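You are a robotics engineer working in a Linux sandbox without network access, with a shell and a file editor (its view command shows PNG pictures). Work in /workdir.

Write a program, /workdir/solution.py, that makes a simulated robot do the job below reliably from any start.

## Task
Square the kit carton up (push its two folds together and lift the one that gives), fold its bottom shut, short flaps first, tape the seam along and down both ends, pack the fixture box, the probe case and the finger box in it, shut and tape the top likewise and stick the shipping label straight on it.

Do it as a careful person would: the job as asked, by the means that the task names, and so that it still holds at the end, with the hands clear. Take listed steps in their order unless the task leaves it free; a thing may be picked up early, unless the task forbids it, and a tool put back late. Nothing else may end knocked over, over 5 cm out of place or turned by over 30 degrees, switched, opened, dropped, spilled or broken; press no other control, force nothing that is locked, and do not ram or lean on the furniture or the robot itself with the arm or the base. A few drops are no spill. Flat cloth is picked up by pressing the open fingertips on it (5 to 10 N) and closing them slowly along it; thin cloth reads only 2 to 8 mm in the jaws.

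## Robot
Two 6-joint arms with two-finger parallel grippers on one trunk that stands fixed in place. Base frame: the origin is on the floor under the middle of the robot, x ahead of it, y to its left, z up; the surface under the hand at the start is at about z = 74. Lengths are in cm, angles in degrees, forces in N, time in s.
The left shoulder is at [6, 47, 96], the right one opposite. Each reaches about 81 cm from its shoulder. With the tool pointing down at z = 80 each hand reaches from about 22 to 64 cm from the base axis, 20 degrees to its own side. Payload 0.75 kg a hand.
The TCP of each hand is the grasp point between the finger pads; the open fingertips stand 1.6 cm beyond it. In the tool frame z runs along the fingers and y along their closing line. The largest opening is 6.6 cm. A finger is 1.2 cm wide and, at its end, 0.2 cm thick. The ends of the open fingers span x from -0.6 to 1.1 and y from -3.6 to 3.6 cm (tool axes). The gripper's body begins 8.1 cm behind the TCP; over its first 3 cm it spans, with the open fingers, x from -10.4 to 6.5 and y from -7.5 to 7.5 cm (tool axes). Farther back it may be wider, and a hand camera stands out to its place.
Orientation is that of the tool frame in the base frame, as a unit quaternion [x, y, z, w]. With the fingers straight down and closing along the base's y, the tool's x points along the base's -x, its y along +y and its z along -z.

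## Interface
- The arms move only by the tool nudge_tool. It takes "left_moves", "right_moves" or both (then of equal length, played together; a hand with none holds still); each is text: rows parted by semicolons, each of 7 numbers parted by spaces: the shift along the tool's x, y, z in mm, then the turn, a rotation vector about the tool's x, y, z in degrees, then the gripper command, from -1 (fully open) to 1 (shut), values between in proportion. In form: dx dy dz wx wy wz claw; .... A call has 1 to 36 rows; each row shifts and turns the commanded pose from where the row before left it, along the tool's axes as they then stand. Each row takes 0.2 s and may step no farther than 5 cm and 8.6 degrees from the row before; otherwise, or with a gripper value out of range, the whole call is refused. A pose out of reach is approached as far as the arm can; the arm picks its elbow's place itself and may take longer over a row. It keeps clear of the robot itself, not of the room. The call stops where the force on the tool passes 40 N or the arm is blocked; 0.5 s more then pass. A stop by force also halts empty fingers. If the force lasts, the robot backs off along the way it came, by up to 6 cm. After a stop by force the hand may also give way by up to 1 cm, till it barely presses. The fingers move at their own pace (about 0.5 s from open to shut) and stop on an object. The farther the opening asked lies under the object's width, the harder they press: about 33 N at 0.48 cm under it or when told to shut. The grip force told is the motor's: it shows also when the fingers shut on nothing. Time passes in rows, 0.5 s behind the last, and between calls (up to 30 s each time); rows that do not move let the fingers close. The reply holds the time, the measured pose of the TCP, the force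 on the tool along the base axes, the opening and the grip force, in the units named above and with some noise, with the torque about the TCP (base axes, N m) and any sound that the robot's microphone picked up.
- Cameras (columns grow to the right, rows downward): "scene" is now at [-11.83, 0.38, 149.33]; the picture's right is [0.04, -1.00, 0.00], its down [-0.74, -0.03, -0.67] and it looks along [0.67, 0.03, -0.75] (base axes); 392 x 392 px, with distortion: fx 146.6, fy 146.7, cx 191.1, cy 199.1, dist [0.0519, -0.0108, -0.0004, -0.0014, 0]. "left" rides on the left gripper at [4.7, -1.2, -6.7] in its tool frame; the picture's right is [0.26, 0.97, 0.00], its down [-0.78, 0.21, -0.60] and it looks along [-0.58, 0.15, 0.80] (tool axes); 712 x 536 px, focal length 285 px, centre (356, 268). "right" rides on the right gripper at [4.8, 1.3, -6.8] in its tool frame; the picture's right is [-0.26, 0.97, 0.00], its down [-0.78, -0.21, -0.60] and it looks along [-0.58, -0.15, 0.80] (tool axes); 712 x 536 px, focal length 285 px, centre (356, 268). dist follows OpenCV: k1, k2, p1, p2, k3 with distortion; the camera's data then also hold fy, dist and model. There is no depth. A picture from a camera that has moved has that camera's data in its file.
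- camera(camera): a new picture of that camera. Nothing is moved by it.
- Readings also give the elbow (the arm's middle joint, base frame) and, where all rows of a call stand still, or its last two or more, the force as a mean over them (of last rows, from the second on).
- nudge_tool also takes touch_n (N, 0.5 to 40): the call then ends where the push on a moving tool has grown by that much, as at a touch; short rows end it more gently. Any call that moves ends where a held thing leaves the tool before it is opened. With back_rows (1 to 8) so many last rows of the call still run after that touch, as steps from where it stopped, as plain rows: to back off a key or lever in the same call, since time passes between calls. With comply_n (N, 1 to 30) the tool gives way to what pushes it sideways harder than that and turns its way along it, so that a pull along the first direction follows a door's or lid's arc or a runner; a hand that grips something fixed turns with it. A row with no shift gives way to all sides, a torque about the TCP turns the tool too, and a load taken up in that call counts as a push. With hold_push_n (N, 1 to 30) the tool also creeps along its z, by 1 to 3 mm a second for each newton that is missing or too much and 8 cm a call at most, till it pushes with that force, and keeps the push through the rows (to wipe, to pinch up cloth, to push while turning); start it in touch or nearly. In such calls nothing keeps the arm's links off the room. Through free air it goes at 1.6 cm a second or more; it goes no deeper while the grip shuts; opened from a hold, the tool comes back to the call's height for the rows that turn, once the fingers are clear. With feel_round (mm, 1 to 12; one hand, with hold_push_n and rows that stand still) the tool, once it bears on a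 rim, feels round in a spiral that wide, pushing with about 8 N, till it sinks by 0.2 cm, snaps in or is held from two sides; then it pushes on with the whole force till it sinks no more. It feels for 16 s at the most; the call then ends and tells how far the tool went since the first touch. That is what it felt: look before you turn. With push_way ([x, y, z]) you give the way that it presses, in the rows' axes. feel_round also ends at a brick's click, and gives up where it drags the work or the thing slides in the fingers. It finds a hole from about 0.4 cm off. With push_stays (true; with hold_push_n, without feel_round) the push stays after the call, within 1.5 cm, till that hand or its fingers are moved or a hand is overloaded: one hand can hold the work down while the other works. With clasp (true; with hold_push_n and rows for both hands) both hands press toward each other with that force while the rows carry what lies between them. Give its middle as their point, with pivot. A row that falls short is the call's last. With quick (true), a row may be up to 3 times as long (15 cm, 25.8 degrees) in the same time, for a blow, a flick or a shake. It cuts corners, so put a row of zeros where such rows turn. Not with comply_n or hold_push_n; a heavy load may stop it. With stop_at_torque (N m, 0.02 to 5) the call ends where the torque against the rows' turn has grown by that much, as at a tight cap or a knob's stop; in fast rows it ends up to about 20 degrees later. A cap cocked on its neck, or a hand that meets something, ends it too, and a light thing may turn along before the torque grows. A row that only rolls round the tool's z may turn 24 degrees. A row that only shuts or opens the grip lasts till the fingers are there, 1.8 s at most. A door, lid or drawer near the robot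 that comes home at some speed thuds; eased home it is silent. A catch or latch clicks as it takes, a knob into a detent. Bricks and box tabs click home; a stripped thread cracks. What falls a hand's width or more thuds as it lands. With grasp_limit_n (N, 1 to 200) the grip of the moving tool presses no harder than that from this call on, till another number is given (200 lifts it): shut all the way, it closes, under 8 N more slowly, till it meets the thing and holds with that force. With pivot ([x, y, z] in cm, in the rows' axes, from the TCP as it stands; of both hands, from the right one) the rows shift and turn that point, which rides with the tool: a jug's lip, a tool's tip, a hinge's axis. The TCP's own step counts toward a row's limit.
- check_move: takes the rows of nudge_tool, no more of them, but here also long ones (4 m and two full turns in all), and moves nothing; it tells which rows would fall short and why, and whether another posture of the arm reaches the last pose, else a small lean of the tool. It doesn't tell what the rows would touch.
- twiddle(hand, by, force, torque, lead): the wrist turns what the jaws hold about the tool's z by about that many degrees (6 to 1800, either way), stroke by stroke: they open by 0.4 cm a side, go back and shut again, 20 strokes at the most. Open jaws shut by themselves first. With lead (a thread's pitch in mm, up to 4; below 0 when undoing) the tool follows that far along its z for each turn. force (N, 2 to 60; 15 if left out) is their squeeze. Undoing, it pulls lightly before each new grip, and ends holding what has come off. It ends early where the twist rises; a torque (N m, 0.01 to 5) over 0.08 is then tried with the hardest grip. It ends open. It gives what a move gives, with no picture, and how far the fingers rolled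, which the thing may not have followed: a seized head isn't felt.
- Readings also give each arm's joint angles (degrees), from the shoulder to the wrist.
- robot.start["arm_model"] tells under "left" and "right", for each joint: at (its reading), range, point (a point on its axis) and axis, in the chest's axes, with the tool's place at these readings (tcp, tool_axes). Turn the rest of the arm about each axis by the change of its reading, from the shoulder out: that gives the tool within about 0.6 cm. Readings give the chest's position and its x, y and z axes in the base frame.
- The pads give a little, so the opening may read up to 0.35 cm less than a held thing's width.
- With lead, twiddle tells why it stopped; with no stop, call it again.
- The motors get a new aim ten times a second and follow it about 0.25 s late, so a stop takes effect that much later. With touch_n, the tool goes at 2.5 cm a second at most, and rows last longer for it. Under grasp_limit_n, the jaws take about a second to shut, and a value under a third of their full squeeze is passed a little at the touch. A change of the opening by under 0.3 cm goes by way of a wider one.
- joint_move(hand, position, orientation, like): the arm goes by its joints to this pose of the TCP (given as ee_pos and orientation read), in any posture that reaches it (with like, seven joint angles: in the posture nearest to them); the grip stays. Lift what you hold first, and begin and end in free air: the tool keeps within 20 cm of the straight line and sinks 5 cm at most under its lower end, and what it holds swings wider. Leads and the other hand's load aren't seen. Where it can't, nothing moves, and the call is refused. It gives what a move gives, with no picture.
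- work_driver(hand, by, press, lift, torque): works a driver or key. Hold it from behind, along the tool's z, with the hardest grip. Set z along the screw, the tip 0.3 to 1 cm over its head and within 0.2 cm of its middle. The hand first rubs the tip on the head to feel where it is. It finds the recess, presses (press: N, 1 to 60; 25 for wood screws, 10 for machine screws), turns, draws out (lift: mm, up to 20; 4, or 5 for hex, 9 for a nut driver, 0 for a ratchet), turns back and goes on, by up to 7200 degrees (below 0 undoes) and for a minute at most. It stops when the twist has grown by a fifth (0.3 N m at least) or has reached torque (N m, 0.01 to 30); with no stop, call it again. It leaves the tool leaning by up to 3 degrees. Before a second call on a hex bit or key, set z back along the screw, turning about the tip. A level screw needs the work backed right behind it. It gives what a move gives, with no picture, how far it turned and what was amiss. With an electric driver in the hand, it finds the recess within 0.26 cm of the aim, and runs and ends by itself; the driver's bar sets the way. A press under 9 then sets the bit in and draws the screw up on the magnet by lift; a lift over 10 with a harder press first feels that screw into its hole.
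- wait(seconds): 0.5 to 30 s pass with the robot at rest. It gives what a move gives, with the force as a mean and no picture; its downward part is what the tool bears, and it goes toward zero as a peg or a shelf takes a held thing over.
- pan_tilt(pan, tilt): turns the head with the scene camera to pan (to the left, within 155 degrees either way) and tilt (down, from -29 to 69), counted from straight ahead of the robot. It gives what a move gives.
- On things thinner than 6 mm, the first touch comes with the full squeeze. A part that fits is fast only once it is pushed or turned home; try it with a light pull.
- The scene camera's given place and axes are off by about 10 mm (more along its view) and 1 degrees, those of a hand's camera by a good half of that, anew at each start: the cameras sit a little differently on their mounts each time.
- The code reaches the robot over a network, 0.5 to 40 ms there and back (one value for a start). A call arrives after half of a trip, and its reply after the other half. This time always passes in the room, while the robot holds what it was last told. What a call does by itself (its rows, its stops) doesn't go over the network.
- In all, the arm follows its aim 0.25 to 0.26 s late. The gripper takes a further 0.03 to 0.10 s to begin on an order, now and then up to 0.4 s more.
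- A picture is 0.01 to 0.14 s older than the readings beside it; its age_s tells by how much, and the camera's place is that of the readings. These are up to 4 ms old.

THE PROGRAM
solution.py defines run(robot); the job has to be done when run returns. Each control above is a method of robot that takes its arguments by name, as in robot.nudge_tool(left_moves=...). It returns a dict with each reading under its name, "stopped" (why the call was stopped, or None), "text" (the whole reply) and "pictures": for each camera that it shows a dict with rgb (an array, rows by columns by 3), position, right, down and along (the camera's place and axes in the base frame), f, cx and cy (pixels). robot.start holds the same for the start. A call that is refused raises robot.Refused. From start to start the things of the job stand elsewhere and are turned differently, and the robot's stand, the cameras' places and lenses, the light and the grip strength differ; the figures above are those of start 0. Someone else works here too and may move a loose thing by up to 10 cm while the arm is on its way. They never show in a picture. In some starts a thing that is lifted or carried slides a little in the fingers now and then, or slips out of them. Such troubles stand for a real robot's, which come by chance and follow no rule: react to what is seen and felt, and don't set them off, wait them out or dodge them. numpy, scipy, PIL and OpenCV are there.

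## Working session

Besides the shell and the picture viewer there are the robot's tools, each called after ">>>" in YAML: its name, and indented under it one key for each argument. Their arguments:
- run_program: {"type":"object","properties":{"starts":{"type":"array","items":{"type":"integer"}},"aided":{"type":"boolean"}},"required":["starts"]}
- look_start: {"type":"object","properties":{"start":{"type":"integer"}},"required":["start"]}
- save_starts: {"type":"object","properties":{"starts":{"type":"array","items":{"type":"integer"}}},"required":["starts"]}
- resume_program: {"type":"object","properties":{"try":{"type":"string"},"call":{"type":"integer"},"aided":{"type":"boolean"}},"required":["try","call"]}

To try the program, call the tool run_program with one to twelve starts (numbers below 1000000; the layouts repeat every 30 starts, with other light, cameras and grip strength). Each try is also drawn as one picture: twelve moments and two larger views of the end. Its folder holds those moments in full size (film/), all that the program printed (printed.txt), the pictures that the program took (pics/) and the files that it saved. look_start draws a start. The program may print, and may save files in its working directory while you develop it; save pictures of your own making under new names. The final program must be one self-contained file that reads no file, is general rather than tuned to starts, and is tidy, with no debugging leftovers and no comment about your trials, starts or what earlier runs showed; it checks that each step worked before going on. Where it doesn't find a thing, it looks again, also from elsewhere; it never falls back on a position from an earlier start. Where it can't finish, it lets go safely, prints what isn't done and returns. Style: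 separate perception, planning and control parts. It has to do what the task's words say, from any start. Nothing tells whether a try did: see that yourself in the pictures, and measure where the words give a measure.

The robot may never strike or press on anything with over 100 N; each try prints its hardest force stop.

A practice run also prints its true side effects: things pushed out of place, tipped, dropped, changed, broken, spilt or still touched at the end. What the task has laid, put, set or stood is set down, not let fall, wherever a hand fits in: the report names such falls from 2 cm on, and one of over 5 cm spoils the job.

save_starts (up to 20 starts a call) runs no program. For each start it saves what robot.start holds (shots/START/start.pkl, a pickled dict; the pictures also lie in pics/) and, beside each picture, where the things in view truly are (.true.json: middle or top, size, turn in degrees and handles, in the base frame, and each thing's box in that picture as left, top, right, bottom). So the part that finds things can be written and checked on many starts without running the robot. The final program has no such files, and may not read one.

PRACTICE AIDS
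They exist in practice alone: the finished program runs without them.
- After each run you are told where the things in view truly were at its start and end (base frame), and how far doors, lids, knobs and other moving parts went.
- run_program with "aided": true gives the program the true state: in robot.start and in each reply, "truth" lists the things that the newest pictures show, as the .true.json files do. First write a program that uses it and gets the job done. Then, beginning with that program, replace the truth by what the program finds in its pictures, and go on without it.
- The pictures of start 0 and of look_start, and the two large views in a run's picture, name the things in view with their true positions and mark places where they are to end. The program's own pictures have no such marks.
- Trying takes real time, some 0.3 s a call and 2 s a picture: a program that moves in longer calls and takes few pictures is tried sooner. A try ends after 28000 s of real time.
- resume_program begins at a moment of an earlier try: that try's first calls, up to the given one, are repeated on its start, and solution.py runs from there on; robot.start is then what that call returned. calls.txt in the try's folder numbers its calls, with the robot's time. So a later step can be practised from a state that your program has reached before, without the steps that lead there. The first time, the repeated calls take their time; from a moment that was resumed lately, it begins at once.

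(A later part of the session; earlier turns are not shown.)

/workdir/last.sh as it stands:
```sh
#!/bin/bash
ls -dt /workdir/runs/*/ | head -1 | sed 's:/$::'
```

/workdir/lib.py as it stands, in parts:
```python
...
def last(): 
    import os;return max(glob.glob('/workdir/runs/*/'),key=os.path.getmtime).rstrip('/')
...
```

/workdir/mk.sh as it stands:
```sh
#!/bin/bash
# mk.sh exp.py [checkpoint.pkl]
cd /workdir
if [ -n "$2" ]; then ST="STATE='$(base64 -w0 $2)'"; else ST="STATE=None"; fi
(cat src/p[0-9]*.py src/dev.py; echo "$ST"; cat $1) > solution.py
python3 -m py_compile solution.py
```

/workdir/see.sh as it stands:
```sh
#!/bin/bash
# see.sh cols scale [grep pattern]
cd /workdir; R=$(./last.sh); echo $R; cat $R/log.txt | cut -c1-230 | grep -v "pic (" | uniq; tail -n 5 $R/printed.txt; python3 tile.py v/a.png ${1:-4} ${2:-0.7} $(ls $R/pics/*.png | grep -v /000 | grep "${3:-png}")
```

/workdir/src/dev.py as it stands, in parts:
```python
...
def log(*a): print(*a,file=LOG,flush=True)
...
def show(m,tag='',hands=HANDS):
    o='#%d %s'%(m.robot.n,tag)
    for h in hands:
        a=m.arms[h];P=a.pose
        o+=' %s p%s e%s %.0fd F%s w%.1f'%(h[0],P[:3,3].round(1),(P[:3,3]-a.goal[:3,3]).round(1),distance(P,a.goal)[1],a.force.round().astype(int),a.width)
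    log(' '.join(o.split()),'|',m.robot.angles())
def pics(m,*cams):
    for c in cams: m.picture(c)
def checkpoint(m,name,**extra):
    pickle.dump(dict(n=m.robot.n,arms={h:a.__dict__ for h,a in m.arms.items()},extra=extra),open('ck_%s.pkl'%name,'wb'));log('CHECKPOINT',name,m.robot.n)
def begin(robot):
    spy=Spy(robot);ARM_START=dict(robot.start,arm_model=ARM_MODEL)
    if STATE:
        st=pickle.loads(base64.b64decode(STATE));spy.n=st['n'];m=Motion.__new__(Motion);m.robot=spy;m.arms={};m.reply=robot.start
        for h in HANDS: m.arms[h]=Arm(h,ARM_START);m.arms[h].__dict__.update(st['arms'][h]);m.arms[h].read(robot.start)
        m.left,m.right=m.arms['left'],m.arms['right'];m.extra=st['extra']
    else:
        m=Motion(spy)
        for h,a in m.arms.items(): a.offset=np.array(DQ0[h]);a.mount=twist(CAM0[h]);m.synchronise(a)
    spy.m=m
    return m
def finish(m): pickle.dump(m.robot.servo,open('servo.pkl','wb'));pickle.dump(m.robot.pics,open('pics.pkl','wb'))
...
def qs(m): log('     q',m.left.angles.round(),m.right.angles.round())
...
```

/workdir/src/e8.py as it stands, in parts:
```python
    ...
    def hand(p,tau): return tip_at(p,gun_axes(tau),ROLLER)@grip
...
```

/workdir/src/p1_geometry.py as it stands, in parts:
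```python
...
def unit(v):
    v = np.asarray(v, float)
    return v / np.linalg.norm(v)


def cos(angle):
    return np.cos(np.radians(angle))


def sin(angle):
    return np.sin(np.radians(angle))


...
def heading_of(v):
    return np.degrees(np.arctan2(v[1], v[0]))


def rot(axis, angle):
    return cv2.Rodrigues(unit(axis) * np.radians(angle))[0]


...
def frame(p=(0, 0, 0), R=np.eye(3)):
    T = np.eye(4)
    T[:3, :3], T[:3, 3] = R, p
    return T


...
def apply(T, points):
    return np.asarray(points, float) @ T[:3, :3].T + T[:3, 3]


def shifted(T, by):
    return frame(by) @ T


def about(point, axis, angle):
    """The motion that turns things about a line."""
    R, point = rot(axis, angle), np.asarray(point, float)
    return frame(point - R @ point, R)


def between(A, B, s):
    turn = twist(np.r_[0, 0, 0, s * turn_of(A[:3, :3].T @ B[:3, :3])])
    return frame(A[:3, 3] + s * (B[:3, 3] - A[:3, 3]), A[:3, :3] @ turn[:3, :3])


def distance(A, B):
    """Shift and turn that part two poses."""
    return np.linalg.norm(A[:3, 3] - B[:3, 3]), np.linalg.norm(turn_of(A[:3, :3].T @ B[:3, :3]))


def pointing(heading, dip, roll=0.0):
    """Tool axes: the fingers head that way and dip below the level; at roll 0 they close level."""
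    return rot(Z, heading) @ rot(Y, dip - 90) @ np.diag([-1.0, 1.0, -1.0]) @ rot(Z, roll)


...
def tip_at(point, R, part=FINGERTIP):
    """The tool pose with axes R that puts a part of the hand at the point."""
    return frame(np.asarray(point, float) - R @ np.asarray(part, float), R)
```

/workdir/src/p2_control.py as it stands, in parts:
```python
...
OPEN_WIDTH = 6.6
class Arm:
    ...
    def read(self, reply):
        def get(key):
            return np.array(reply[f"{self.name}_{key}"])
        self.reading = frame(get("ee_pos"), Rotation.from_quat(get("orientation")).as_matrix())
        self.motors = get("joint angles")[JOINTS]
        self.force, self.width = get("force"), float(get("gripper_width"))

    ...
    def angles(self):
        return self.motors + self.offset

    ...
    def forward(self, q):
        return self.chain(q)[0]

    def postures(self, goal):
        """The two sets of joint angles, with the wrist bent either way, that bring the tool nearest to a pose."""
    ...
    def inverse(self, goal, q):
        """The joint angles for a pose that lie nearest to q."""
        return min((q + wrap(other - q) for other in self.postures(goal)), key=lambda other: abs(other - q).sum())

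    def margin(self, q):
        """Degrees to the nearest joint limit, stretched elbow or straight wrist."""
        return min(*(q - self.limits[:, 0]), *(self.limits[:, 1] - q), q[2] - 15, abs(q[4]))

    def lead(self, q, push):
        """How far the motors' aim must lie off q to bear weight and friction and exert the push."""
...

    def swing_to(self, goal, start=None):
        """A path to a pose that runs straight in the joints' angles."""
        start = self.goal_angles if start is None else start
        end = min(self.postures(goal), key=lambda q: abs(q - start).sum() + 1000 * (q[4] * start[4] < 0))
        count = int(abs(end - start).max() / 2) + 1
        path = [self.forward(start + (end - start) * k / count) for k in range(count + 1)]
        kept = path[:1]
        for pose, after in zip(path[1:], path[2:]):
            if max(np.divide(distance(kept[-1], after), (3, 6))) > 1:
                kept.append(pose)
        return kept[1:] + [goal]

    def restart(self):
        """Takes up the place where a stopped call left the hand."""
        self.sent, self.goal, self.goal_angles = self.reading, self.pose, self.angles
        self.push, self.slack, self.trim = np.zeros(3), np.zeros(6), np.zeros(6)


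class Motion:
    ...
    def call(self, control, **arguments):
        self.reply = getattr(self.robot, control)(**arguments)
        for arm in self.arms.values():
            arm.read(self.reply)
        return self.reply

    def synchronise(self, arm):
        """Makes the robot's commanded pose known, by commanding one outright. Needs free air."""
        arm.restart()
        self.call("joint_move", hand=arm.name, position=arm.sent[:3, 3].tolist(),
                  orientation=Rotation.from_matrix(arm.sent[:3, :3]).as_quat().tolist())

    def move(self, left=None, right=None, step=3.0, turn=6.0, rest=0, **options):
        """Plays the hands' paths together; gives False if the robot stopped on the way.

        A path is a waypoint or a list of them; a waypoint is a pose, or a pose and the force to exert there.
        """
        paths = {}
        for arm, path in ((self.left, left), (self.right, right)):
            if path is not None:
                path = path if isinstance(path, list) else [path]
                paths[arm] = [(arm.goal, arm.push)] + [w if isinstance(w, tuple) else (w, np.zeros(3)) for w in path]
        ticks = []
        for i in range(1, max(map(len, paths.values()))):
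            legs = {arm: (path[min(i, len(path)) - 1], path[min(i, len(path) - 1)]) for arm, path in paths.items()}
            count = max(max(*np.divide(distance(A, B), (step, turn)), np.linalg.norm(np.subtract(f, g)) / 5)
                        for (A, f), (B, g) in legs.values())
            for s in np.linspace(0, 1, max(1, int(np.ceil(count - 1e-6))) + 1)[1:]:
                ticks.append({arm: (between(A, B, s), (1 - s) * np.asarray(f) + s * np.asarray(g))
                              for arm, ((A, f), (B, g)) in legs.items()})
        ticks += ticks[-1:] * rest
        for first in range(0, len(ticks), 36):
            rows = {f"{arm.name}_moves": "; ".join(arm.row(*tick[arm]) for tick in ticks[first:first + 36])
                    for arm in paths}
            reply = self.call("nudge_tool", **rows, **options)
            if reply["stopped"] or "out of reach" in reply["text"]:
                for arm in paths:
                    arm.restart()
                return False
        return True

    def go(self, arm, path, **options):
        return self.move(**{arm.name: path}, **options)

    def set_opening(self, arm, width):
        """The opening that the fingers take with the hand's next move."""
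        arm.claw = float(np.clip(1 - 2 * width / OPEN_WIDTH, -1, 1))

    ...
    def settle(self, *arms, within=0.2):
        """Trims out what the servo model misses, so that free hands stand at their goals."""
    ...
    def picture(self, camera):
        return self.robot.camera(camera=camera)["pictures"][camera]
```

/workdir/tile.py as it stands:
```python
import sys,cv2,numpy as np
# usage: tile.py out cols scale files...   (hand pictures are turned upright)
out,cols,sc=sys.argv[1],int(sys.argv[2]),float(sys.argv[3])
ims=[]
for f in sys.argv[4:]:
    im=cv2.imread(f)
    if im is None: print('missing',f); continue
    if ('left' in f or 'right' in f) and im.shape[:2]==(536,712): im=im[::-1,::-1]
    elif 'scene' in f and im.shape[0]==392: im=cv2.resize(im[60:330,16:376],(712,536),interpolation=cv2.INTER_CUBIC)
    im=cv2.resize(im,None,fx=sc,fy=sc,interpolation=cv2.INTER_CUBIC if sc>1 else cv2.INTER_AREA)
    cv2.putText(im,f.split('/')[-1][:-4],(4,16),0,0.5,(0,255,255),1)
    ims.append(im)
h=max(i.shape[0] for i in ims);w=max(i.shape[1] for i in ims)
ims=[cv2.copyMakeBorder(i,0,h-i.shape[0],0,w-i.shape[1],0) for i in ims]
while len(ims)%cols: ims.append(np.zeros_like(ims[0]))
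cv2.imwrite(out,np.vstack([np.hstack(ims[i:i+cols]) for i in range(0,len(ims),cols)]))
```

>>> resume_program:
  try: "runs/028_start0"
  call: 11
  aided: true

```text
start 0: the program ran to its end; ended at 52 s after 17 calls; force stops 0; side effects: pk carton left is still touched; picture: runs/029_start0/film.png
truly, at the start (base frame, cm): kit carton middle [48.0, 3.5, 74.2], turned -90.0 degrees; fixture box middle [37.5, 27.2, 76.2], turned -162.0 degrees; kit carton inside top [43.5, 3.5, 82.8], turned -90.0 degrees; probe case middle [48.6, 27.9, 75.4], turned -80.0 degrees; finger box middle [35.8, -29.9, 75.7], turned -81.0 degrees; shipping label middle [60.7, 31.7, 81.5], turned -107.0 degrees; kit carton back bottom flap middle [38.6, -13.5, 75.2], turned to 0.0 degrees (shut 90.0, open 0.0); kit carton back wall middle [48.0, -13.5, 75.2], turned to 178.0 degrees (shut 90.0, open 0.0); kit carton front bottom flap middle [38.6, 3.5, 74.2], turned to 0.0 degrees (shut 90.0, open 0.0); kit carton left bottom flap middle [39.0, 7.0, 74.9], turned to 0.0 degrees (shut 90.0, open 0.0); kit carton left wall middle [48.0, 7.0, 74.9], turned to 2.0 degrees (shut 90.0, open 0.0); kit carton back top flap middle [57.4, -13.5, 75.2], turned to 0.0 degrees (shut 90.0, open 0.0); label feeder middle [63.2, 30.9, 77.7], turned -107.0 degrees; kit carton left top flap middle [57.0, 7.0, 74.9], turned to 0.0 degrees (shut 90.0, open 0.0); kit carton front top flap middle [57.4, 3.5, 74.2], turned to 0.0 degrees (shut 90.0, open 0.0); red tape gun middle [51.6, -42.4, 76.9], turned 26.0 degrees
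truly, at the end (base frame, cm): kit carton middle [46.4, 2.0, 74.2], turned -93.0 degrees; fixture box middle [37.5, 27.2, 76.2], turned -162.0 degrees; kit carton inside top [42.0, 2.2, 82.9], turned -93.0 degrees; probe case middle [48.6, 27.9, 75.4], turned -80.0 degrees; finger box middle [35.8, -29.9, 75.7], turned -81.0 degrees; shipping label middle [60.7, 31.7, 81.5], turned -107.0 degrees; kit carton left wall middle [46.6, 5.7, 76.3], turned to 11.9 degrees (shut 90.0, open 0.0); kit carton back bottom flap middle [36.2, -14.1, 78.1], turned to 0.0 degrees (shut 90.0, open 0.0); kit carton left bottom flap middle [37.7, 6.2, 76.3], turned to 0.0 degrees (shut 90.0, open 0.0); kit carton left top flap middle [55.6, 5.3, 76.3], turned to 0.0 degrees (shut 90.0, open 0.0); kit carton right bottom flap middle [36.4, -17.8, 76.0], turned to 0.6 degrees (shut 90.0, open 0.0); kit carton front bottom flap middle [37.1, 2.5, 74.2], turned to 0.1 degrees (shut 90.0, open 0.0); kit carton back wall middle [45.6, -14.6, 78.1], turned to 168.1 degrees (shut 90.0, open 0.0); label feeder middle [63.2, 30.9, 77.7], turned -107.0 degrees; kit carton back top flap middle [55.0, -15.1, 78.1], turned to 0.0 degrees (shut 90.0, open 0.0); leaflet middle [86.1, 3.3, 87.3], turned -93.0 degrees
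truly, parts that move: kit carton back bottom flap turns from 90 (shut) to 0 (open) degrees: 0 at the start, 0 to 0 on the way, 0 at the end; kit carton back wall turns from 90 (shut) to 0 (open) degrees: 178 at the start, 150.3 to 178 on the way, 168.1 at the end; kit carton front bottom flap turns from 90 (shut) to 0 (open) degrees: 0 at the start, 0 to 0.2 on the way, 0.1 at the end; kit carton left bottom flap turns from 90 (shut) to 0 (open) degrees: 0 at the start, 0 to 0 on the way, 0 at the end; kit carton left wall turns from 90 (shut) to 0 (open) degrees: 2 at the start, 2 to 29.8 on the way, 11.9 at the end; kit carton back top flap turns from 90 (shut) to 0 (open) degrees: 0 at the start, 0 to 0 on the way, 0 at the end; kit carton left top flap turns from 90 (shut) to 0 (open) degrees: 0 at the start, 0 to 0 on the way, 0 at the end; kit carton front top flap turns from 90 (shut) to 0 (open) degrees: 0 at the start, 0 to 0.6 on the way, 0.6 at the end
```

```bash
cd /workdir; ./see.sh 4 0.6; cat runs/028_start0/calls.txt | head -20
```

```text
/workdir/runs/029_start0
#33 right off r p[ 42. -23.7 88.2] e[ 3.8 -4.1 4.5] 57d F[ 7 2 -2] w0.0 | lw=29.4 c[46.5, 2.4, 75.4] y-93 t6
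#36 out -10 r p[ 33.4 -10.9 87.4] e[ 0.1 -1.3 -5.5] 57d F[-4 -6 0] w0.0 | ft=0.6 lw=11.9 c[46.4, 2.0, 74.2] y-93 t0
#37 out -25 r p[34.2 -9.4 88.5] e[ 0.6 0.2 -6.1] 57d F[-5 -7 -1] w0.0 | ft=0.6 lw=11.9 c[46.4, 2.0, 74.2] y-93 t0
#38 out -45 r p[35.4 -7.5 89.7] e[ 0.4 2.2 -7.1] 57d F[-5 -7 0] w0.0 | ft=0.6 lw=11.9 c[46.4, 2.0, 74.2] y-93 t0
#39 released r p[ 34.5 -12.2 92.5] e[ 1.6 2.5 -3.2] 58d F[5 6 0] w0.0 | ft=0.6 lw=11.9 c[46.4, 2.0, 74.2] y-93 t0
   AUDIT #40 right margin 23 at [ 43. -11. 125.  56.  23. -67.] step 20
#41 in 0 r p[ 32.7 -10.4 84.1] e[-0.7 -3.3 -9.3] 59d F[ 4 9 -2] w0.0 | ft=0.6 lw=11.9 c[46.4, 2.0, 74.2] y-93 t0
#42 in 5 r p[ 32.7 -11.4 83.7] e[-0.7 -4.4 -9.1] 60d F[ 2 7 -2] w0.0 | ft=0.6 lw=11.9 c[46.4, 2.0, 74.2] y-93 t0
#43 in 10 r p[ 32.8 -12.4 83.3] e[-0.6 -5.4 -8.9] 60d F[ 4 8 -2] w0.0 | ft=0.6 lw=11.9 c[46.4, 2.0, 74.2] y-93 t0
#44 in 15 r p[ 33. -13.4 83. ] e[-0.5 -6.4 -8.6] 61d F[ 4 8 -3] w0.0 | ft=0.6 lw=11.9 c[46.4, 2.0, 74.2] y-93 t0
#45 in 25 r p[ 33.7 -14.4 82.5] e[-0.1 -7.4 -8. ] 60d F[ 4 8 -3] w0.0 | ft=0.6 lw=11.9 c[46.4, 2.0, 74.2] y-93 t0
#46 in 40 r p[ 34.7 -15.3 81.7] e[ 0. -8.2 -7.1] 60d F[2 4 0] w0.0 | ft=0.6 lw=11.9 c[46.4, 2.0, 74.2] y-93 t0
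#47 in 60 r p[ 36.5 -15.2 80.6] e[ 0.2 -8. -6.4] 58d F[-5 -6 2] w0.0 | ft=0.6 lw=11.9 c[46.4, 2.0, 74.2] y-93 t0
#48 released r p[32.2 -7.8 86.9] e[-0.1 -0.6 -8.2] 56d F[-3 -7 0] w0.0 | ft=0.6 lw=11.9 c[46.4, 2.0, 74.2] y-93 t0
1 0.8 s joint_move
2 1.5 s joint_move
3 5.5 s nudge_tool
4 7.4 s nudge_tool
5 9.0 s nudge_tool
6 10.3 s nudge_tool
7 11.5 s nudge_tool
8 12.8 s nudge_tool
9 14.5 s nudge_tool
10 16.7 s nudge_tool
11 18.0 s nudge_tool
12 19.8 s nudge_tool
13 20.7 s nudge_tool
14 23.9 s nudge_tool
15 25.6 s nudge_tool
16 27.4 s nudge_tool
17 28.8 s nudge_tool
18 29.9 s nudge_tool
19 31.9 s nudge_tool
20 33.0 s nudge_tool
```

>>> resume_program:
  try: "runs/028_start0"
  call: 32
  aided: true

```text
start 0: the program ran to its end; ended at 94 s after 17 calls; force stops 3, the hardest at 40 N; side effects: none; picture: runs/030_start0/film.png
truly, at the start (base frame, cm): kit carton middle [48.0, 3.5, 74.2], turned -90.0 degrees; fixture box middle [37.5, 27.2, 76.2], turned -162.0 degrees; kit carton inside top [43.5, 3.5, 82.8], turned -90.0 degrees; probe case middle [48.6, 27.9, 75.4], turned -80.0 degrees; finger box middle [35.8, -29.9, 75.7], turned -81.0 degrees; shipping label middle [60.7, 31.7, 81.5], turned -107.0 degrees; kit carton back bottom flap middle [38.6, -13.5, 75.2], turned to 0.0 degrees (shut 90.0, open 0.0); kit carton back wall middle [48.0, -13.5, 75.2], turned to 178.0 degrees (shut 90.0, open 0.0); kit carton front bottom flap middle [38.6, 3.5, 74.2], turned to 0.0 degrees (shut 90.0, open 0.0); kit carton left bottom flap middle [39.0, 7.0, 74.9], turned to 0.0 degrees (shut 90.0, open 0.0); kit carton left wall middle [48.0, 7.0, 74.9], turned to 2.0 degrees (shut 90.0, open 0.0); kit carton back top flap middle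 [57.4, -13.5, 75.2], turned to 0.0 degrees (shut 90.0, open 0.0); label feeder middle [63.2, 30.9, 77.7], turned -107.0 degrees; kit carton left top flap middle [57.0, 7.0, 74.9], turned to 0.0 degrees (shut 90.0, open 0.0); kit carton front top flap middle [57.4, 3.5, 74.2], turned to 0.0 degrees (shut 90.0, open 0.0); red tape gun middle [51.6, -42.4, 76.9], turned 26.0 degrees
truly, at the end (base frame, cm): kit carton middle [51.4, -4.2, 74.2], turned -89.0 degrees; fixture box middle [37.5, 27.2, 76.2], turned -162.0 degrees; probe case middle [48.6, 27.9, 75.4], turned -80.0 degrees; finger box middle [35.8, -29.9, 75.7], turned -81.0 degrees; shipping label middle [60.7, 31.7, 81.5], turned -107.0 degrees; kit carton back wall middle [51.4, -6.3, 91.4], turned to 97.2 degrees (shut 90.0, open 0.0); kit carton back bottom flap middle [42.0, -6.4, 91.7], turned to -3.9 degrees (shut 90.0, open 0.0); kit carton left wall middle [51.2, 7.0, 82.8], turned to 82.8 degrees (shut 90.0, open 0.0); kit carton left bottom flap middle [42.2, 6.8, 82.8], turned to 0.0 degrees (shut 90.0, open 0.0); kit carton back top flap middle [60.8, -6.1, 91.4], turned to 0.1 degrees (shut 90.0, open 0.0); kit carton left top flap middle [60.2, 7.1, 82.8], turned to 0.0 degrees (shut 90.0, open 0.0); kit carton right bottom flap middle [43.7, -14.6, 83.1], turned to 43.1 degrees (shut 90.0, open 0.0); kit carton front bottom flap middle [42.0, -4.3, 74.2], turned to 0.2 degrees (shut 90.0, open 0.0); kit carton right wall middle [51.6, -17.4, 82.8], turned to 82.8 degrees (shut 90.0, open 0.0); kit carton front top flap middle [60.8, -4.0, 74.3], turned to 1.2 degrees (shut 90.0, open 0.0); kit carton right top flap middle [60.6, -17.3, 82.8], turned to -0.0 degrees (shut 90.0, open 0.0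)
truly, parts that move: kit carton back bottom flap turns from 90 (shut) to 0 (open) degrees: 0 at the start, -31.9 to 9.9 on the way, -3.9 at the end; kit carton back wall turns from 90 (shut) to 0 (open) degrees: 178 at the start, 82.6 to 178 on the way, 97.2 at the end; kit carton front bottom flap turns from 90 (shut) to 0 (open) degrees: 0 at the start, -4.2 to 0.3 on the way, 0.2 at the end; kit carton left bottom flap turns from 90 (shut) to 0 (open) degrees: 0 at the start, 0 to 0 on the way, 0 at the end; kit carton left wall turns from 90 (shut) to 0 (open) degrees: 2 at the start, 2 to 97.4 on the way, 82.8 at the end; kit carton back top flap turns from 90 (shut) to 0 (open) degrees: 0 at the start, 0 to 0.1 on the way, 0.1 at the end; kit carton left top flap turns from 90 (shut) to 0 (open) degrees: 0 at the start, 0 to 0 on the way, 0 at the end; kit carton front top flap turns from 90 (shut) to 0 (open) degrees: 0 at the start, 0 to 1.9 on the way, 1.2 at the end
```

```bash
cd /workdir; ./see.sh 4 0.6
```

```text
/workdir/runs/030_start0
#33 right off r p[ 37.9 -19.6 83.7] e[-0.3 0. 0. ] 0d F[ 3 4 -4] w0.0 | bb=-1.3 lw=87.5 rb=42.8 c[48.7, -6.7, 74.2] y-87 t0
#36 out -10 r p[ 36.6 -19.6 92.5] e[-0.2 0. -0.3] 1d F[ 0 -1 -10] w0.0 | bb=-13.9 lw=86.4 rb=42.8 c[48.6, -6.7, 74.4] y-87 t1
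#37 out -25 r p[ 37. -19.6 94.3] e[-0.3 0.1 -0.4] 1d F[-3 -2 -9] w0.0 | bb=-21.1 lw=84.8 rb=42.8 c[48.6, -6.6, 74.7] y-87 t3
#38 out -45 r p[ 37.9 -19.5 96.2] e[-0.6 0.1 -0.6] 2d F[-5 -2 -9] w0.0 | bb=-31.9 lw=83.0 rb=42.8 c[48.8, -6.6, 75.1] y-87 t4
#39 released r p[ 36.3 -24.4 95.7] e[-0.2 0.2 -0. ] 1d F[ 5 2 -2] w0.0 | bb=-10.8 lw=87.4 rb=42.7 c[48.7, -6.6, 74.2] y-87 t0
#41 in 0 r p[ 36.5 -17. 93.4] e[-0.3 0.1 -0. ] 0d F[ 1 -1 8] w0.0 | bb=0.7 lw=87.4 rb=42.7 c[48.7, -6.6, 74.2] y-87 t0
#42 in 5 r p[ 36.5 -16.9 93.3] e[-0.2 0.2 0.5] 1d F[-1 -3 16] w0.0 | bb=1.3 lw=87.9 rb=42.7 c[48.7, -6.6, 74.2] y-87 t0
#43 in 10 r p[ 36.5 -16.7 93.2] e[-0.2 0.4 1. ] 1d F[-5 -3 22] w0.0 | bb=1.9 lw=88.5 rb=42.7 c[48.7, -6.6, 74.2] y-87 t0
#44 in 15 r p[ 36.5 -16.5 93.1] e[-0.3 0.5 1.5] 2d F[-7 -4 28] w0.0 | bb=2.6 lw=89.3 rb=42.8 c[48.8, -6.6, 74.2] y-87 t0
   #45 ! stopped in row 6 (right hand): the force on the tool passed its limit at 40 N (the readings are from after the stop); the commanded pose is now the measured one
#45 in 25 r p[ 36.5 -16. 93. ] e[0. 0. 0.] 0d F[-1 1 2] w0.0 | bb=4.0 lw=90.9 rb=42.8 c[49.0, -6.7, 74.2] y-88 t0
   #46 ! stopped in row 17 (right hand): the force on the tool passed its limit at 40 N (the readings are from after the stop); the commanded pose is now the measured one
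#46 in 40 r p[ 37.3 -14.8 92.7] e[0. 0. 0.] 0d F[1 1 4] w0.0 | bb=8.4 fb=-2.6 ft=1.2 lw=95.7 rb=43.3 c[49.3, -6.9, 74.3] y-87 t1
   #47 ! stopped in row 21 (right hand): the force on the tool passed its limit at 40 N (the readings are from after the stop); the commanded pose is now the measured one
#47 in 60 r p[ 39. -13.6 92.7] e[0. 0. 0.] 0d F[ 0 -2 3] w0.0 | bb=9.9 fb=-4.2 ft=1.9 lw=97.2 rb=43.7 c[50.7, -6.0, 74.3] y-86 t2
#48 released r p[ 35.1 -13.6 101.3] e[0.1 0. 0.7] 1d F[ 0 0 -4] w0.0 | bb=-3.9 ft=1.2 lw=82.8 rb=43.1 c[51.4, -4.2, 74.2] y-89 t0
```

```bash
cd /workdir
python3 - <<'E'
s=open('/workdir/src/p2_control.py').read()
a=s.index('    def swing_to(self');b=s.index('    def restart(self)')
s=s[:a]+'''    def posture_for(self, path):
        """The joint angles at the start of a path from which it is followed most safely."""
        def merit(q):
            least = self.margin(q)
            start = q
            for A, B in zip(path, path[1:]):
                count = int(max(np.divide(distance(A, B), (3, 6)))) + 1
                for k in range(count):
                    q = self.inverse(between(A, B, (k + 1) / count), q)
                    least = min(least, self.margin(q))
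            return min(least, 15) - 5 * (start[4] * self.goal_angles[4] < 0)
        return max(self.postures(path[0]), key=merit)

    def swing_to(self, end):
        """A path that runs straight in the joints' angles."""
        start = self.goal_angles
        count = int(abs(end - start).max() / 2) + 1
        path = [self.forward(start + (end - start) * k / count) for k in range(count + 1)]
        kept = path[:1]
        for pose, after in zip(path[1:], path[2:]):
            if max(np.divide(distance(kept[-1], after), (3, 6))) > 1:
                kept.append(pose)
        return kept[1:] + path[-1:]

'''+s[b:]
a=s.index('    def synchronise(self');b=s.index('    def move(self')
s=s[:a]+'''    def jump(self, arm, q):
        """Moves an arm by its joints, which also makes the robot's commanded pose known. Needs free air."""
        arm.restart()
        motors = q - arm.offset + arm.lead(q, np.zeros(3))
        arm.sent, arm.goal, arm.goal_angles = arm.forward(motors), arm.forward(q), q
        self.call("joint_move", hand=arm.name, position=arm.sent[:3, 3].tolist(), like=np.insert(motors, 2, 0).tolist(),
                  orientation=Rotation.from_matrix(arm.sent[:3, :3]).as_quat().tolist())

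    def travel(self, height, **paths):
        """Brings hands, up and over at that height, to the first poses of the paths that they are to follow next."""
        def raised(pose):
            return shifted(pose, max(0, height - pose[2, 3]) * Z)
        ends = {}
        for name, path in paths.items():
            path = [w[0] if isinstance(w, tuple) else w for w in (path if isinstance(path, list) else [path])]
            ends[name] = path[0], self.arms[name].posture_for([raised(path[0])] + path)
        self.move(**{name: raised(self.arms[name].goal) for name in paths})
        for name, (_, q) in ends.items():
            if q[4] * self.arms[name].goal_angles[4] < 0:
                self.jump(self.arms[name], q)
        self.move(**{name: self.arms[name].swing_to(q) for name, (_, q) in ends.items()})
        self.move(**{name: first for name, (first, _) in ends.items()}, step=2)
        self.settle(*(self.arms[name] for name in paths))

'''+s[b:]
open('/workdir/src/p2_control.py','w').write(s)
d=open('/workdir/src/dev.py').read()
d=d.replace("m.synchronise(a)","m.jump(a,a.angles)")
d+='''
def true_place(m):
    """frame on the table under the carton's middle, y along the seam"""
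    T=lambda n:m.robot.T('kit carton'+n)
    m.picture('scene')
    f,b,l,r=T(''),T(' back wall'),T(' left wall'),T(' right wall')
    c=(np.array(f['centre'])+b['centre'])/2 if f and b else (np.array(l['centre'])+r['centre'])/2
    ax=[np.array(t['axis']) for t in m.robot.truth if t['name'].startswith(('kit carton front','kit carton back')) and 'flap' in t['name']][0]
    ax=ax*np.sign(ax[1])
    return frame([c[0],c[1],74],rot(Z,heading_of(ax)-90))
'''
open('/workdir/src/dev.py','w').write(d)
E
cat > src/p5_steps.py <<'E'
# ======================================================================================
# Planning: the steps of the job. A carton's place is a frame on the table under its middle, y along the seam.
# ======================================================================================

TABLE = 74.0
HALF_LENGTH, HALF_WIDTH, CARD, FLAP = 12.0, 8.5, 0.35, 8.5
LONG_HINGE, SHORT_HINGE = 5.07, 4.7  # from the walls' middle
MIDDLE = frame([45, -6, TABLE])
TAPING_PLACE = frame([43, -7, TABLE], rot(Z, 30))
HEEL, TOE = np.array([0.6, 0, 1.6]), np.array([-0.6, 0, 1.6])  # the fingertips' edges on and off the camera's side


def square_up(m, flat):
    """Squeezes the folds of the flat carton together, so that the right one rises, and carries it to the middle."""
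    def hands(angle, force, place, dip=74, lift=0):
        low = np.array([0, HALF_LENGTH, CARD])
        high = low + rot(X, -lift) @ [0, -2 * HALF_LENGTH - 2 * HALF_WIDTH * cos(angle), 2 * HALF_WIDTH * sin(angle)]
        squeeze = force * place[:3, :3] @ unit(high - low)
        fold = low + [0, 1.2 * sin(dip) + angle / 90 * CARD, np.interp(angle, [20, 40], [-CARD, -0.1])]
        left = place @ tip_at(fold, pointing(-90, dip), HEEL)
        right = place @ tip_at(high + 0.3 * Z, pointing(90, np.interp(angle, [20, 90], [78, 92])), [-0.75, 0, 1.1])
        return (left, squeeze * [1, 1, 0] - np.interp(angle, [0, 20, 40], [4, 3, 0]) * Z), (right, -squeeze)
    along = flat[:3, 1]
    (left, _), (right, _) = hands(2, 0, flat)
    for arm in m.arms.values():
        m.set_opening(arm, OPEN_WIDTH)
    m.travel(TABLE + 20, left=shifted(left, 0.8 * along + 2 * Z), right=shifted(right, 2 * Z - along))
    m.move((shifted(left, 0.6 * along), -3 * Z), shifted(right, -0.6 * along), step=0.5)
    m.move(*hands(2, 10, flat), step=0.3)
    for angle, force in ((2, 22), (6, 22), (12, 20), (20, 16), (30, 12), (45, 7)):
        m.move(*hands(angle, force, flat), step=0.3 if angle < 25 else 0.8, turn=3)
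    stages = [hands(45, 4, flat, 74, 2), hands(50, 4, MIDDLE, 40, 2)] + [hands(a, 3, MIDDLE, 38, 1) for a in (65, 80, 90)]
    m.move(*map(list, zip(*stages)), step=0.8, turn=3)


def lock_square(m):
    """Holds the squared carton down and starts a short flap, whose edges then keep the walls from springing back."""
    left, right = m.left, m.right
    roof = 2 * (HALF_WIDTH + CARD)
    corner = MIDDLE @ tip_at([0, -HALF_LENGTH + 0.4, roof], pointing(90, 112), [-0.75, 0, 1.1])
    m.go(right, [(about(apply(right.goal, [-0.75, 0, 1.1]), X, -20) @ right.goal, right.push)], step=0.5, turn=3)
    m.go(right, (right.goal, Y - 10 * Z), rest=1)
    press = MIDDLE @ tip_at([0, 7.5, roof - 0.2], pointing(-90, 50), HEEL)
    m.go(left, [shifted(left.goal, [0, 2, 3]), shifted(left.goal, [0, 4, 20]), shifted(press, 2 * Z)], step=2)
    m.go(left, (press, -14 * Z), step=0.5, rest=1)
    m.go(right, shifted(right.goal, [0, -2, 4]), step=1)

    def finger(angle, gap=0.0):
        turn = rot(Z, -angle)
        point = [-SHORT_HINGE, -HALF_LENGTH, HALF_WIDTH] + turn @ [-5.5, -0.6 - gap, 0]
        return MIDDLE @ tip_at(point, pointing(70, 25)), turn @ (3 * Y * (gap == 0))
    fold = [finger(0, 2)] + [finger(angle) for angle in range(0, 81, 10)]
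    m.set_opening(right, 0)
    m.travel(TABLE + 22, right=[finger(0, 4)] + fold)
    m.go(right, fold, step=0.8)
    m.go(right, [finger(40, 1), finger(10, 5)], step=1.5)
    m.go(left, shifted(left.goal, 3 * Z), step=1)


def quarter_turn(m, place, below, beyond, target):
    """Clasps the carton by its ends and tips it away from the robot. It reaches so far below and beyond its middle."""
    def hands(share, gap=0.0, lift=0.0):
        angle = 90 * share
        middle = shifted(between(place, target, share), (below * cos(angle) + beyond * sin(angle) + lift) * Z)
        body = middle @ frame(R=rot(Y, angle))
        return [(body @ tip_at([-1.2, side * (HALF_LENGTH + CARD + gap), 1.2], rot(Y, -45) @ pointing(-90 * side, 33), TOE),
                 -side * middle[:3, 1] * (8 if gap == 0 else 0)) for side in (1, -1)]
    stages = [hands(0, 3), hands(0, 0.5), hands(0), hands(0)] + [hands(k / 10, lift=1.5) for k in range(11)]
    stages += [hands(1, lift=0.1), hands(1, 0.3), hands(1, 3)]
    left, right = map(list, zip(*stages))
    for arm in m.arms.values():
        m.set_opening(arm, OPEN_WIDTH)
    m.travel(TABLE + below + 12, left=left, right=right)
    m.move(left[1:4], right[1:4], step=0.6)
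    m.move(left[4:-3], right[4:-3], step=1.5, turn=4)
    m.move(left[-3:], right[-3:], step=0.5)


E
cat > src/e11.py <<'E'
def run(robot):
    m=begin(robot);L,R=m.left,m.right
    t=m.robot.T('kit carton')
    square_up(m,frame([*t['centre'][:2],74],rot(Z,t['yaw']+90)));show(m,'square')
    lock_square(m);show(m,'lock');qs(m)
    P=true_place(m);checkpoint(m,'f')
    quarter_turn(m,P,8.85,13.6,MIDDLE);show(m,'turned');qs(m)
    log(true_place(m)[:3]);pics(m,'left','right');checkpoint(m,'g')
    finish(m)
E
./mk.sh src/e11.py && python3 dry.py 0
```

```text
   AUDIT #14 left body z 74.9
   AUDIT #17 left body z 74.9
     q [ 39.  33.  70.  37.  56. -66.] [ 16.  23. 148. -58. -60.   9.]
     q [  22.   47.   73. -111.  -81.  111.] [   9.   42.   84. -118.  -89.  101.]
```

>>> run_program:
  starts: [0]
  aided: true

```text
start 0: the program ran to its end; ended at 78 s after 42 calls; force stops 0; side effects: none; picture: runs/031_start0/film.png
truly, at the start (base frame, cm): kit carton middle [48.0, 3.5, 74.2], turned -90.0 degrees; fixture box middle [37.5, 27.2, 76.2], turned -162.0 degrees; kit carton inside top [43.5, 3.5, 82.8], turned -90.0 degrees; probe case middle [48.6, 27.9, 75.4], turned -80.0 degrees; finger box middle [35.8, -29.9, 75.7], turned -81.0 degrees; shipping label middle [60.7, 31.7, 81.5], turned -107.0 degrees; kit carton back bottom flap middle [38.6, -13.5, 75.2], turned to 0.0 degrees (shut 90.0, open 0.0); kit carton back wall middle [48.0, -13.5, 75.2], turned to 178.0 degrees (shut 90.0, open 0.0); kit carton front bottom flap middle [38.6, 3.5, 74.2], turned to 0.0 degrees (shut 90.0, open 0.0); kit carton left bottom flap middle [39.0, 7.0, 74.9], turned to 0.0 degrees (shut 90.0, open 0.0); kit carton left wall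 middle [48.0, 7.0, 74.9], turned to 2.0 degrees (shut 90.0, open 0.0); kit carton back top flap middle [57.4, -13.5, 75.2], turned to 0.0 degrees (shut 90.0, open 0.0); label feeder middle [63.2, 30.9, 77.7], turned -107.0 degrees; kit carton left top flap middle [57.0, 7.0, 74.9], turned to 0.0 degrees (shut 90.0, open 0.0); kit carton front top flap middle [57.4, 3.5, 74.2], turned to 0.0 degrees (shut 90.0, open 0.0); red tape gun middle [51.6, -42.4, 76.9], turned 26.0 degrees
truly, at the end (base frame, cm): kit carton middle [36.2, -5.2, 87.6], turned -89.0 degrees; fixture box middle [37.5, 27.2, 76.2], turned -162.0 degrees; probe case middle [48.6, 27.9, 75.4], turned -80.0 degrees; finger box middle [35.8, -29.9, 75.7], turned -81.0 degrees; shipping label middle [60.7, 31.7, 81.5], turned -107.0 degrees; kit carton right wall middle [45.1, -18.3, 87.6], turned to 82.3 degrees (shut 90.0, open 0.0); kit carton left wall middle [44.5, 6.1, 87.6], turned to 82.3 degrees (shut 90.0, open 0.0); kit carton left bottom flap middle [44.5, 6.1, 96.6], turned to 0.0 degrees (shut 90.0, open 0.0); kit carton right bottom flap middle [45.3, -15.7, 95.8], turned to 37.0 degrees (shut 90.0, open 0.0); kit carton right top flap middle [45.1, -18.3, 78.7], turned to -0.0 degrees (shut 90.0, open 0.0); kit carton left top flap middle [44.5, 6.1, 78.7], turned to 0.0 degrees (shut 90.0, open 0.0); kit carton back wall middle [53.4, -7.0, 87.6], turned to 97.7 degrees (shut 90.0, open 0.0); kit carton back bottom flap middle [53.7, -7.0, 97.0], turned to -3.2 degrees (shut 90.0, open 0.0); kit carton back top flap middle [53.4, -7.0, 78.3], turned to 0.0 degrees (shut 90.0, open 0.0); kit carton front bottom flap middle [36.2, -5.2, 97.0], turned to 0.1 degrees (shut 90.0, open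 0.0); kit carton front top flap middle [36.2, -5.2, 78.3], turned to 0.1 degrees (shut 90.0, open 0.0)
truly, parts that move: kit carton back bottom flap turns from 90 (shut) to 0 (open) degrees: 0 at the start, -4.7 to 0 on the way, -3.2 at the end; kit carton back wall turns from 90 (shut) to 0 (open) degrees: 178 at the start, 89.3 to 178 on the way, 97.7 at the end; kit carton front bottom flap turns from 90 (shut) to 0 (open) degrees: 0 at the start, 0 to 0.2 on the way, 0.1 at the end; kit carton left bottom flap turns from 90 (shut) to 0 (open) degrees: 0 at the start, 0 to 0 on the way, 0 at the end; kit carton left wall turns from 90 (shut) to 0 (open) degrees: 2 at the start, 2 to 90.7 on the way, 82.3 at the end; kit carton back top flap turns from 90 (shut) to 0 (open) degrees: 0 at the start, 0 to 0 on the way, 0 at the end; kit carton left top flap turns from 90 (shut) to 0 (open) degrees: 0 at the start, 0 to 0 on the way, 0 at the end; kit carton front top flap turns from 90 (shut) to 0 (open) degrees: 0 at the start, 0 to 0.1 on the way, 0.1 at the end
```

```bash
cd /workdir; ./see.sh 4 0.6
```

```text
/workdir/runs/031_start0
   AUDIT #15 left body z 74.9
#15 square l p[44.8 8. 75.6] e[-0.2 0. -0.1] 0d F[2 0 0] w6.6 r p[ 45. -18.3 93. ] e[ 0. 0.1 -0.2] 0d F[-7 -7 -1] w6.6 | lw=89.7 c[44.6, -5.5, 74.6] y-91 t2
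   AUDIT #18 left body z 74.9
#30 lock l p[44.7 2.1 95.7] e[-0.3 0. -0.4] 0d F[ 0 1 -3] w6.6 r p[ 33.3 -23.9 83.4] e[-0.1 0. 0.2] 0d F[ 3 2 -4] w0.0 | bb=-4.7 lw=80.5 c[44.6, -4.3, 74.2] y-90 t0
     q [ 40.  33.  71.  37.  55. -66.] [ 16.  23. 148. -58. -60.   9.]
CHECKPOINT f 31
#39 turned l p[46.5 11.1 88.8] e[ 0. 0.1 -0.3] 1d F[10 -4 -4] w6.6 r p[ 46.4 -23.2 88.9] e[-0. -0.2 -0.2] 1d F[ 8 2 -3] w6.6 | bb=-3.2 lw=82.3 rb=37.0 c[36.2, -5.2, 87.6] y-89 t90
     q [  22.   48.   73. -111.  -81.  111.] [   8.   42.   84. -118.  -89.  102.]
[[ 1.   -0.02  0.   44.8 ]
 [ 0.02  1.    0.   -6.1 ]
 [ 0.    0.    1.   74.  ]]
CHECKPOINT g 42
```

```bash
cd /workdir; cat > src/e12.py <<'E'
def run(robot):
    m=begin(robot);L,R=m.left,m.right
    P=true_place(m);H=FLAP+LONG_HINGE+SHORT_HINGE
    def finger(side,a,gap=0,w=6.6,r=5):
        lean=np.interp(a,[125,160],[25,10])
        turn=rot(X,side*a)
        point=[0,side*12,H]+turn@[0,side*(CARD+gap),r]
        Rr=rot(X,-side*lean)@pointing(0,90)
        f=np.interp(a,[0,90,165],[1,4,6])*(gap==0)
        return P@tip_at(point,Rr,[0,-side*w/2,1.6]),P[:3,:3]@turn@[0,-side*f,0]
    ang=range(0,171,10)
    l=[finger(1,0,2)]+[finger(1,a) for a in ang];r=[finger(-1,0,2)]+[finger(-1,a) for a in ang]
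    m.move(shifted(L.goal,[0,3,0]),shifted(R.goal,[0,-3,0]))
    m.travel(106,left=l,right=r);qs(m);checkpoint(m,'h')
    for a,b in ((1,5),(5,8),(8,11),(11,13),(13,15),(15,17),(17,19)):
        m.move(l[a:b],r[a:b],step=.7,turn=3);show(m,'a%d'%(10*(b-2)))
    pics(m,'scene')
    m.move([finger(1,a,.3) for a in range(160,50,-10)],[finger(-1,a,.3) for a in range(160,50,-10)],step=1);show(m,'rel')
    m.move(shifted(L.goal,[0,4,8]),shifted(R.goal,[0,-4,8]));show(m,'up');pics(m,'scene','left','right');checkpoint(m,'i')
    finish(m)
E
./mk.sh src/e12.py runs/031_start0/ck_g.pkl && python3 dry.py 0
cat > res.sh <<'E'
#!/bin/bash
# see log only
cd /workdir; R=$(./last.sh); echo $R; cat $R/log.txt | cut -c1-${1:-200} | uniq; tail -n 5 $R/printed.txt
E
chmod +x res.sh
```

```text
   AUDIT #45 right margin 2 at [   5.   27.   75. -117. -103.  121.] step 4
     q [31. 28. 70. 23. 70. 26.] [20. 19. 84. 25. 69. 13.]
```

>>> resume_program:
  try: "runs/031_start0"
  call: 42
  aided: true

```text
start 0: the program ran to its end; ended at 110 s after 23 calls; force stops 0; side effects: none; picture: runs/032_start0/film.png
truly, at the start (base frame, cm): kit carton middle [48.0, 3.5, 74.2], turned -90.0 degrees; fixture box middle [37.5, 27.2, 76.2], turned -162.0 degrees; kit carton inside top [43.5, 3.5, 82.8], turned -90.0 degrees; probe case middle [48.6, 27.9, 75.4], turned -80.0 degrees; finger box middle [35.8, -29.9, 75.7], turned -81.0 degrees; shipping label middle [60.7, 31.7, 81.5], turned -107.0 degrees; kit carton back bottom flap middle [38.6, -13.5, 75.2], turned to 0.0 degrees (shut 90.0, open 0.0); kit carton back wall middle [48.0, -13.5, 75.2], turned to 178.0 degrees (shut 90.0, open 0.0); kit carton front bottom flap middle [38.6, 3.5, 74.2],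 turned to 0.0 degrees (shut 90.0, open 0.0); kit carton left bottom flap middle [39.0, 7.0, 74.9], turned to 0.0 degrees (shut 90.0, open 0.0); kit carton left wall middle [48.0, 7.0, 74.9], turned to 2.0 degrees (shut 90.0, open 0.0); kit carton back top flap middle [57.4, -13.5, 75.2], turned to 0.0 degrees (shut 90.0, open 0.0); label feeder middle [63.2, 30.9, 77.7], turned -107.0 degrees; kit carton left top flap middle [57.0, 7.0, 74.9], turned to 0.0 degrees (shut 90.0, open 0.0); kit carton front top flap middle [57.4, 3.5, 74.2], turned to 0.0 degrees (shut 90.0, open 0.0); red tape gun middle [51.6, -42.4, 76.9], turned 26.0 degrees
truly, at the end (base frame, cm): kit carton middle [36.1, -3.8, 87.6], turned -86.0 degrees; fixture box middle [37.5, 27.2, 76.2], turned -162.0 degrees; kit carton inside top [44.8, -3.2, 92.1], turned -86.0 degrees; probe case middle [48.6, 27.9, 75.4], turned -80.0 degrees; finger box middle [35.8, -29.9, 75.7], turned -81.0 degrees; shipping label middle [60.7, 31.7, 81.5], turned -107.0 degrees; kit carton left bottom flap middle [43.8, 6.1, 88.1], turned to 171.4 degrees (shut 90.0, open 0.0); kit carton left wall middle [43.9, 6.8, 87.6], turned to 74.9 degrees (shut 90.0, open 0.0); kit carton right bottom flap middle [45.5, -16.9, 88.1], turned to 171.5 degrees (shut 90.0, open 0.0); kit carton right wall middle [45.4, -17.6, 87.6], turned to 74.9 degrees (shut 90.0, open 0.0); kit carton front bottom flap middle [36.0, -3.8, 97.0], turned to -1.4 degrees (shut 90.0, open 0.0); kit carton back bottom flap middle [53.2, -7.0, 97.0], turned to -0.5 degrees (shut 90.0, open 0.0); kit carton back wall middle [53.2, -7.0, 87.6], turned to 105.1 degrees (shut 90.0, open 0.0); kit carton left top flap middle [43.9, 6.8, 78.7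], turned to 0.0 degrees (shut 90.0, open 0.0); kit carton right top flap middle [45.4, -17.6, 78.7], turned to -0.0 degrees (shut 90.0, open 0.0); kit carton front top flap middle [36.2, -3.7, 78.3], turned to 1.2 degrees (shut 90.0, open 0.0)
truly, parts that move: kit carton back bottom flap turns from 90 (shut) to 0 (open) degrees: 0 at the start, -9.9 to 0 on the way, -0.5 at the end; kit carton back wall turns from 90 (shut) to 0 (open) degrees: 178 at the start, 89.3 to 178 on the way, 105.1 at the end; kit carton front bottom flap turns from 90 (shut) to 0 (open) degrees: 0 at the start, -3 to 0.2 on the way, -1.4 at the end; kit carton left bottom flap turns from 90 (shut) to 0 (open) degrees: 0 at the start, 0 to 172 on the way, 171.4 at the end; kit carton left wall turns from 90 (shut) to 0 (open) degrees: 2 at the start, 2 to 90.7 on the way, 74.9 at the end; kit carton back top flap turns from 90 (shut) to 0 (open) degrees: 0 at the start, -0.3 to 11.1 on the way, -0.3 at the end; kit carton left top flap turns from 90 (shut) to 0 (open) degrees: 0 at the start, 0 to 0 on the way, 0 at the end; kit carton front top flap turns from 90 (shut) to 0 (open) degrees: 0 at the start, -7.7 to 2.4 on the way, 1.2 at the end
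```

```bash
cd /workdir; ./res.sh 220
```

```text
/workdir/runs/032_start0
   AUDIT #45 right margin 2 at [   5.   27.   75. -117. -103.  121.] step 4
     q [35. 23. 78. 22. 65. 29.] [20. 14. 92. 26. 67. 10.]
CHECKPOINT h 52
#53 a30 l p[44.6 7.8 96.7] e[ 0.1 0.4 -0.1] 0d F[-8 10 1] w6.6 r p[ 45.5 -19.9 96.9] e[ 0.4 -0.3 0.1] 1d F[-6 -6 2] w6.6 | bb=-5.2 bt=1.7 lb=7.9 lw=81.1 rb=41.6 c[36.5, -6.8, 87.6] y-88 t90
#54 a60 l p[45.8 6.8 94.9] e[ 1.2 1.4 -0.2] 2d F[-7 14 3] w6.5 r p[ 46.1 -18.9 95.2] e[ 1.1 -1.2 0.1] 2d F[-4 -9 5] w6.5 | bb=-6.2 bt=3.0 lb=12.7 lw=84.9 rb=64.5 c[37.3, -8.4, 87.6] y-87 t90
#55 a90 l p[46.4 6. 93.7] e[1.8 1.4 1.1] 3d F[-1 10 14] w6.6 r p[ 46.7 -18.7 94.5] e[ 1.6 -2. 1.9] 3d F[ -3 -13 26] w6.6 | bb=-6.1 bt=7.0 fb=-0.6 ft=-3.7 lb=39.0 lw=85.8 rb=70.3 c[37.9, -8.6, 87.6] y-87 t90
#56 a110 l p[46.8 5.6 93.2] e[2.2 0.9 2.2] 5d F[10 -2 23] w6.6 r p[ 47.1 -18.8 94.1] e[ 2.1 -1.8 3.2] 5d F[ -3 -12 32] w6.6 | bb=-7.3 bt=9.8 fb=-2.3 ft=-6.5 lb=55.0 lw=85.8 rb=72.6 c[38.4, -8.6, 87.6] y-87 t90
#57 a130 l p[46.8 6. 92.8] e[2.3 0.5 3.3] 5d F[-3 5 22] w6.6 r p[ 47.3 -18.8 93.8] e[ 2.3 -1.1 4.2] 7d F[-4 -9 35] w6.6 | bb=-9.9 bt=11.1 fb=-3.0 ft=-7.7 lb=59.7 lw=85.8 rb=76.2 c[38.6, -8.6, 87.6] y-87 t90
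#58 a150 l p[44.6 6.8 88.9] e[0.1 0.2 0.1] 0d F[-4 0 4] w6.6 r p[ 45.3 -19.6 88.6] e[ 0.2 -0.7 -0.3] 1d F[-5 0 2] w6.6 | bb=-0.6 fb=-1.4 ft=2.4 lb=169.9 lw=86.6 rb=138.6 c[36.5, -7.9, 87.6] y-87 t90
#59 a170 l p[44.4 8.4 88.2] e[-0.1 0.2 -0.2] 1d F[ 7 -14 2] w6.6 r p[ 45.1 -20.8 88. ] e[-0. -0.4 -0.5] 1d F[ 7 10 -1] w6.6 | bb=-0.6 fb=-1.4 ft=1.2 lb=172.0 lw=79.1 rb=172.0 c[36.4, -5.2, 87.9] y-87 t90
#61 rel l p[44.6 5.7 94.8] e[-0. 0.1 -0.6] 1d F[ 8 -7 0] w6.6 r p[ 45.1 -17.7 95.3] e[ 0.1 0. -0.1] 0d F[ 1 1 -4] w6.6 | fb=-1.4 ft=1.2 lb=171.4 lw=74.9 rb=171.5 c[36.1, -3.8, 87.6] y-86 t90
#62 up l p[ 44.6 9.7 102.7] e[ 0. 0.1 -0.7] 1d F[-1 0 -4] w6.6 r p[ 45.2 -21.8 103.2] e[ 0.2 -0. -0.1] 0d F[ 0 0 -4] w6.6 | fb=-1.4 ft=1.2 lb=171.4 lw=74.9 rb=171.5 c[36.1, -3.8, 87.6] y-86 t90
CHECKPOINT i 65
```

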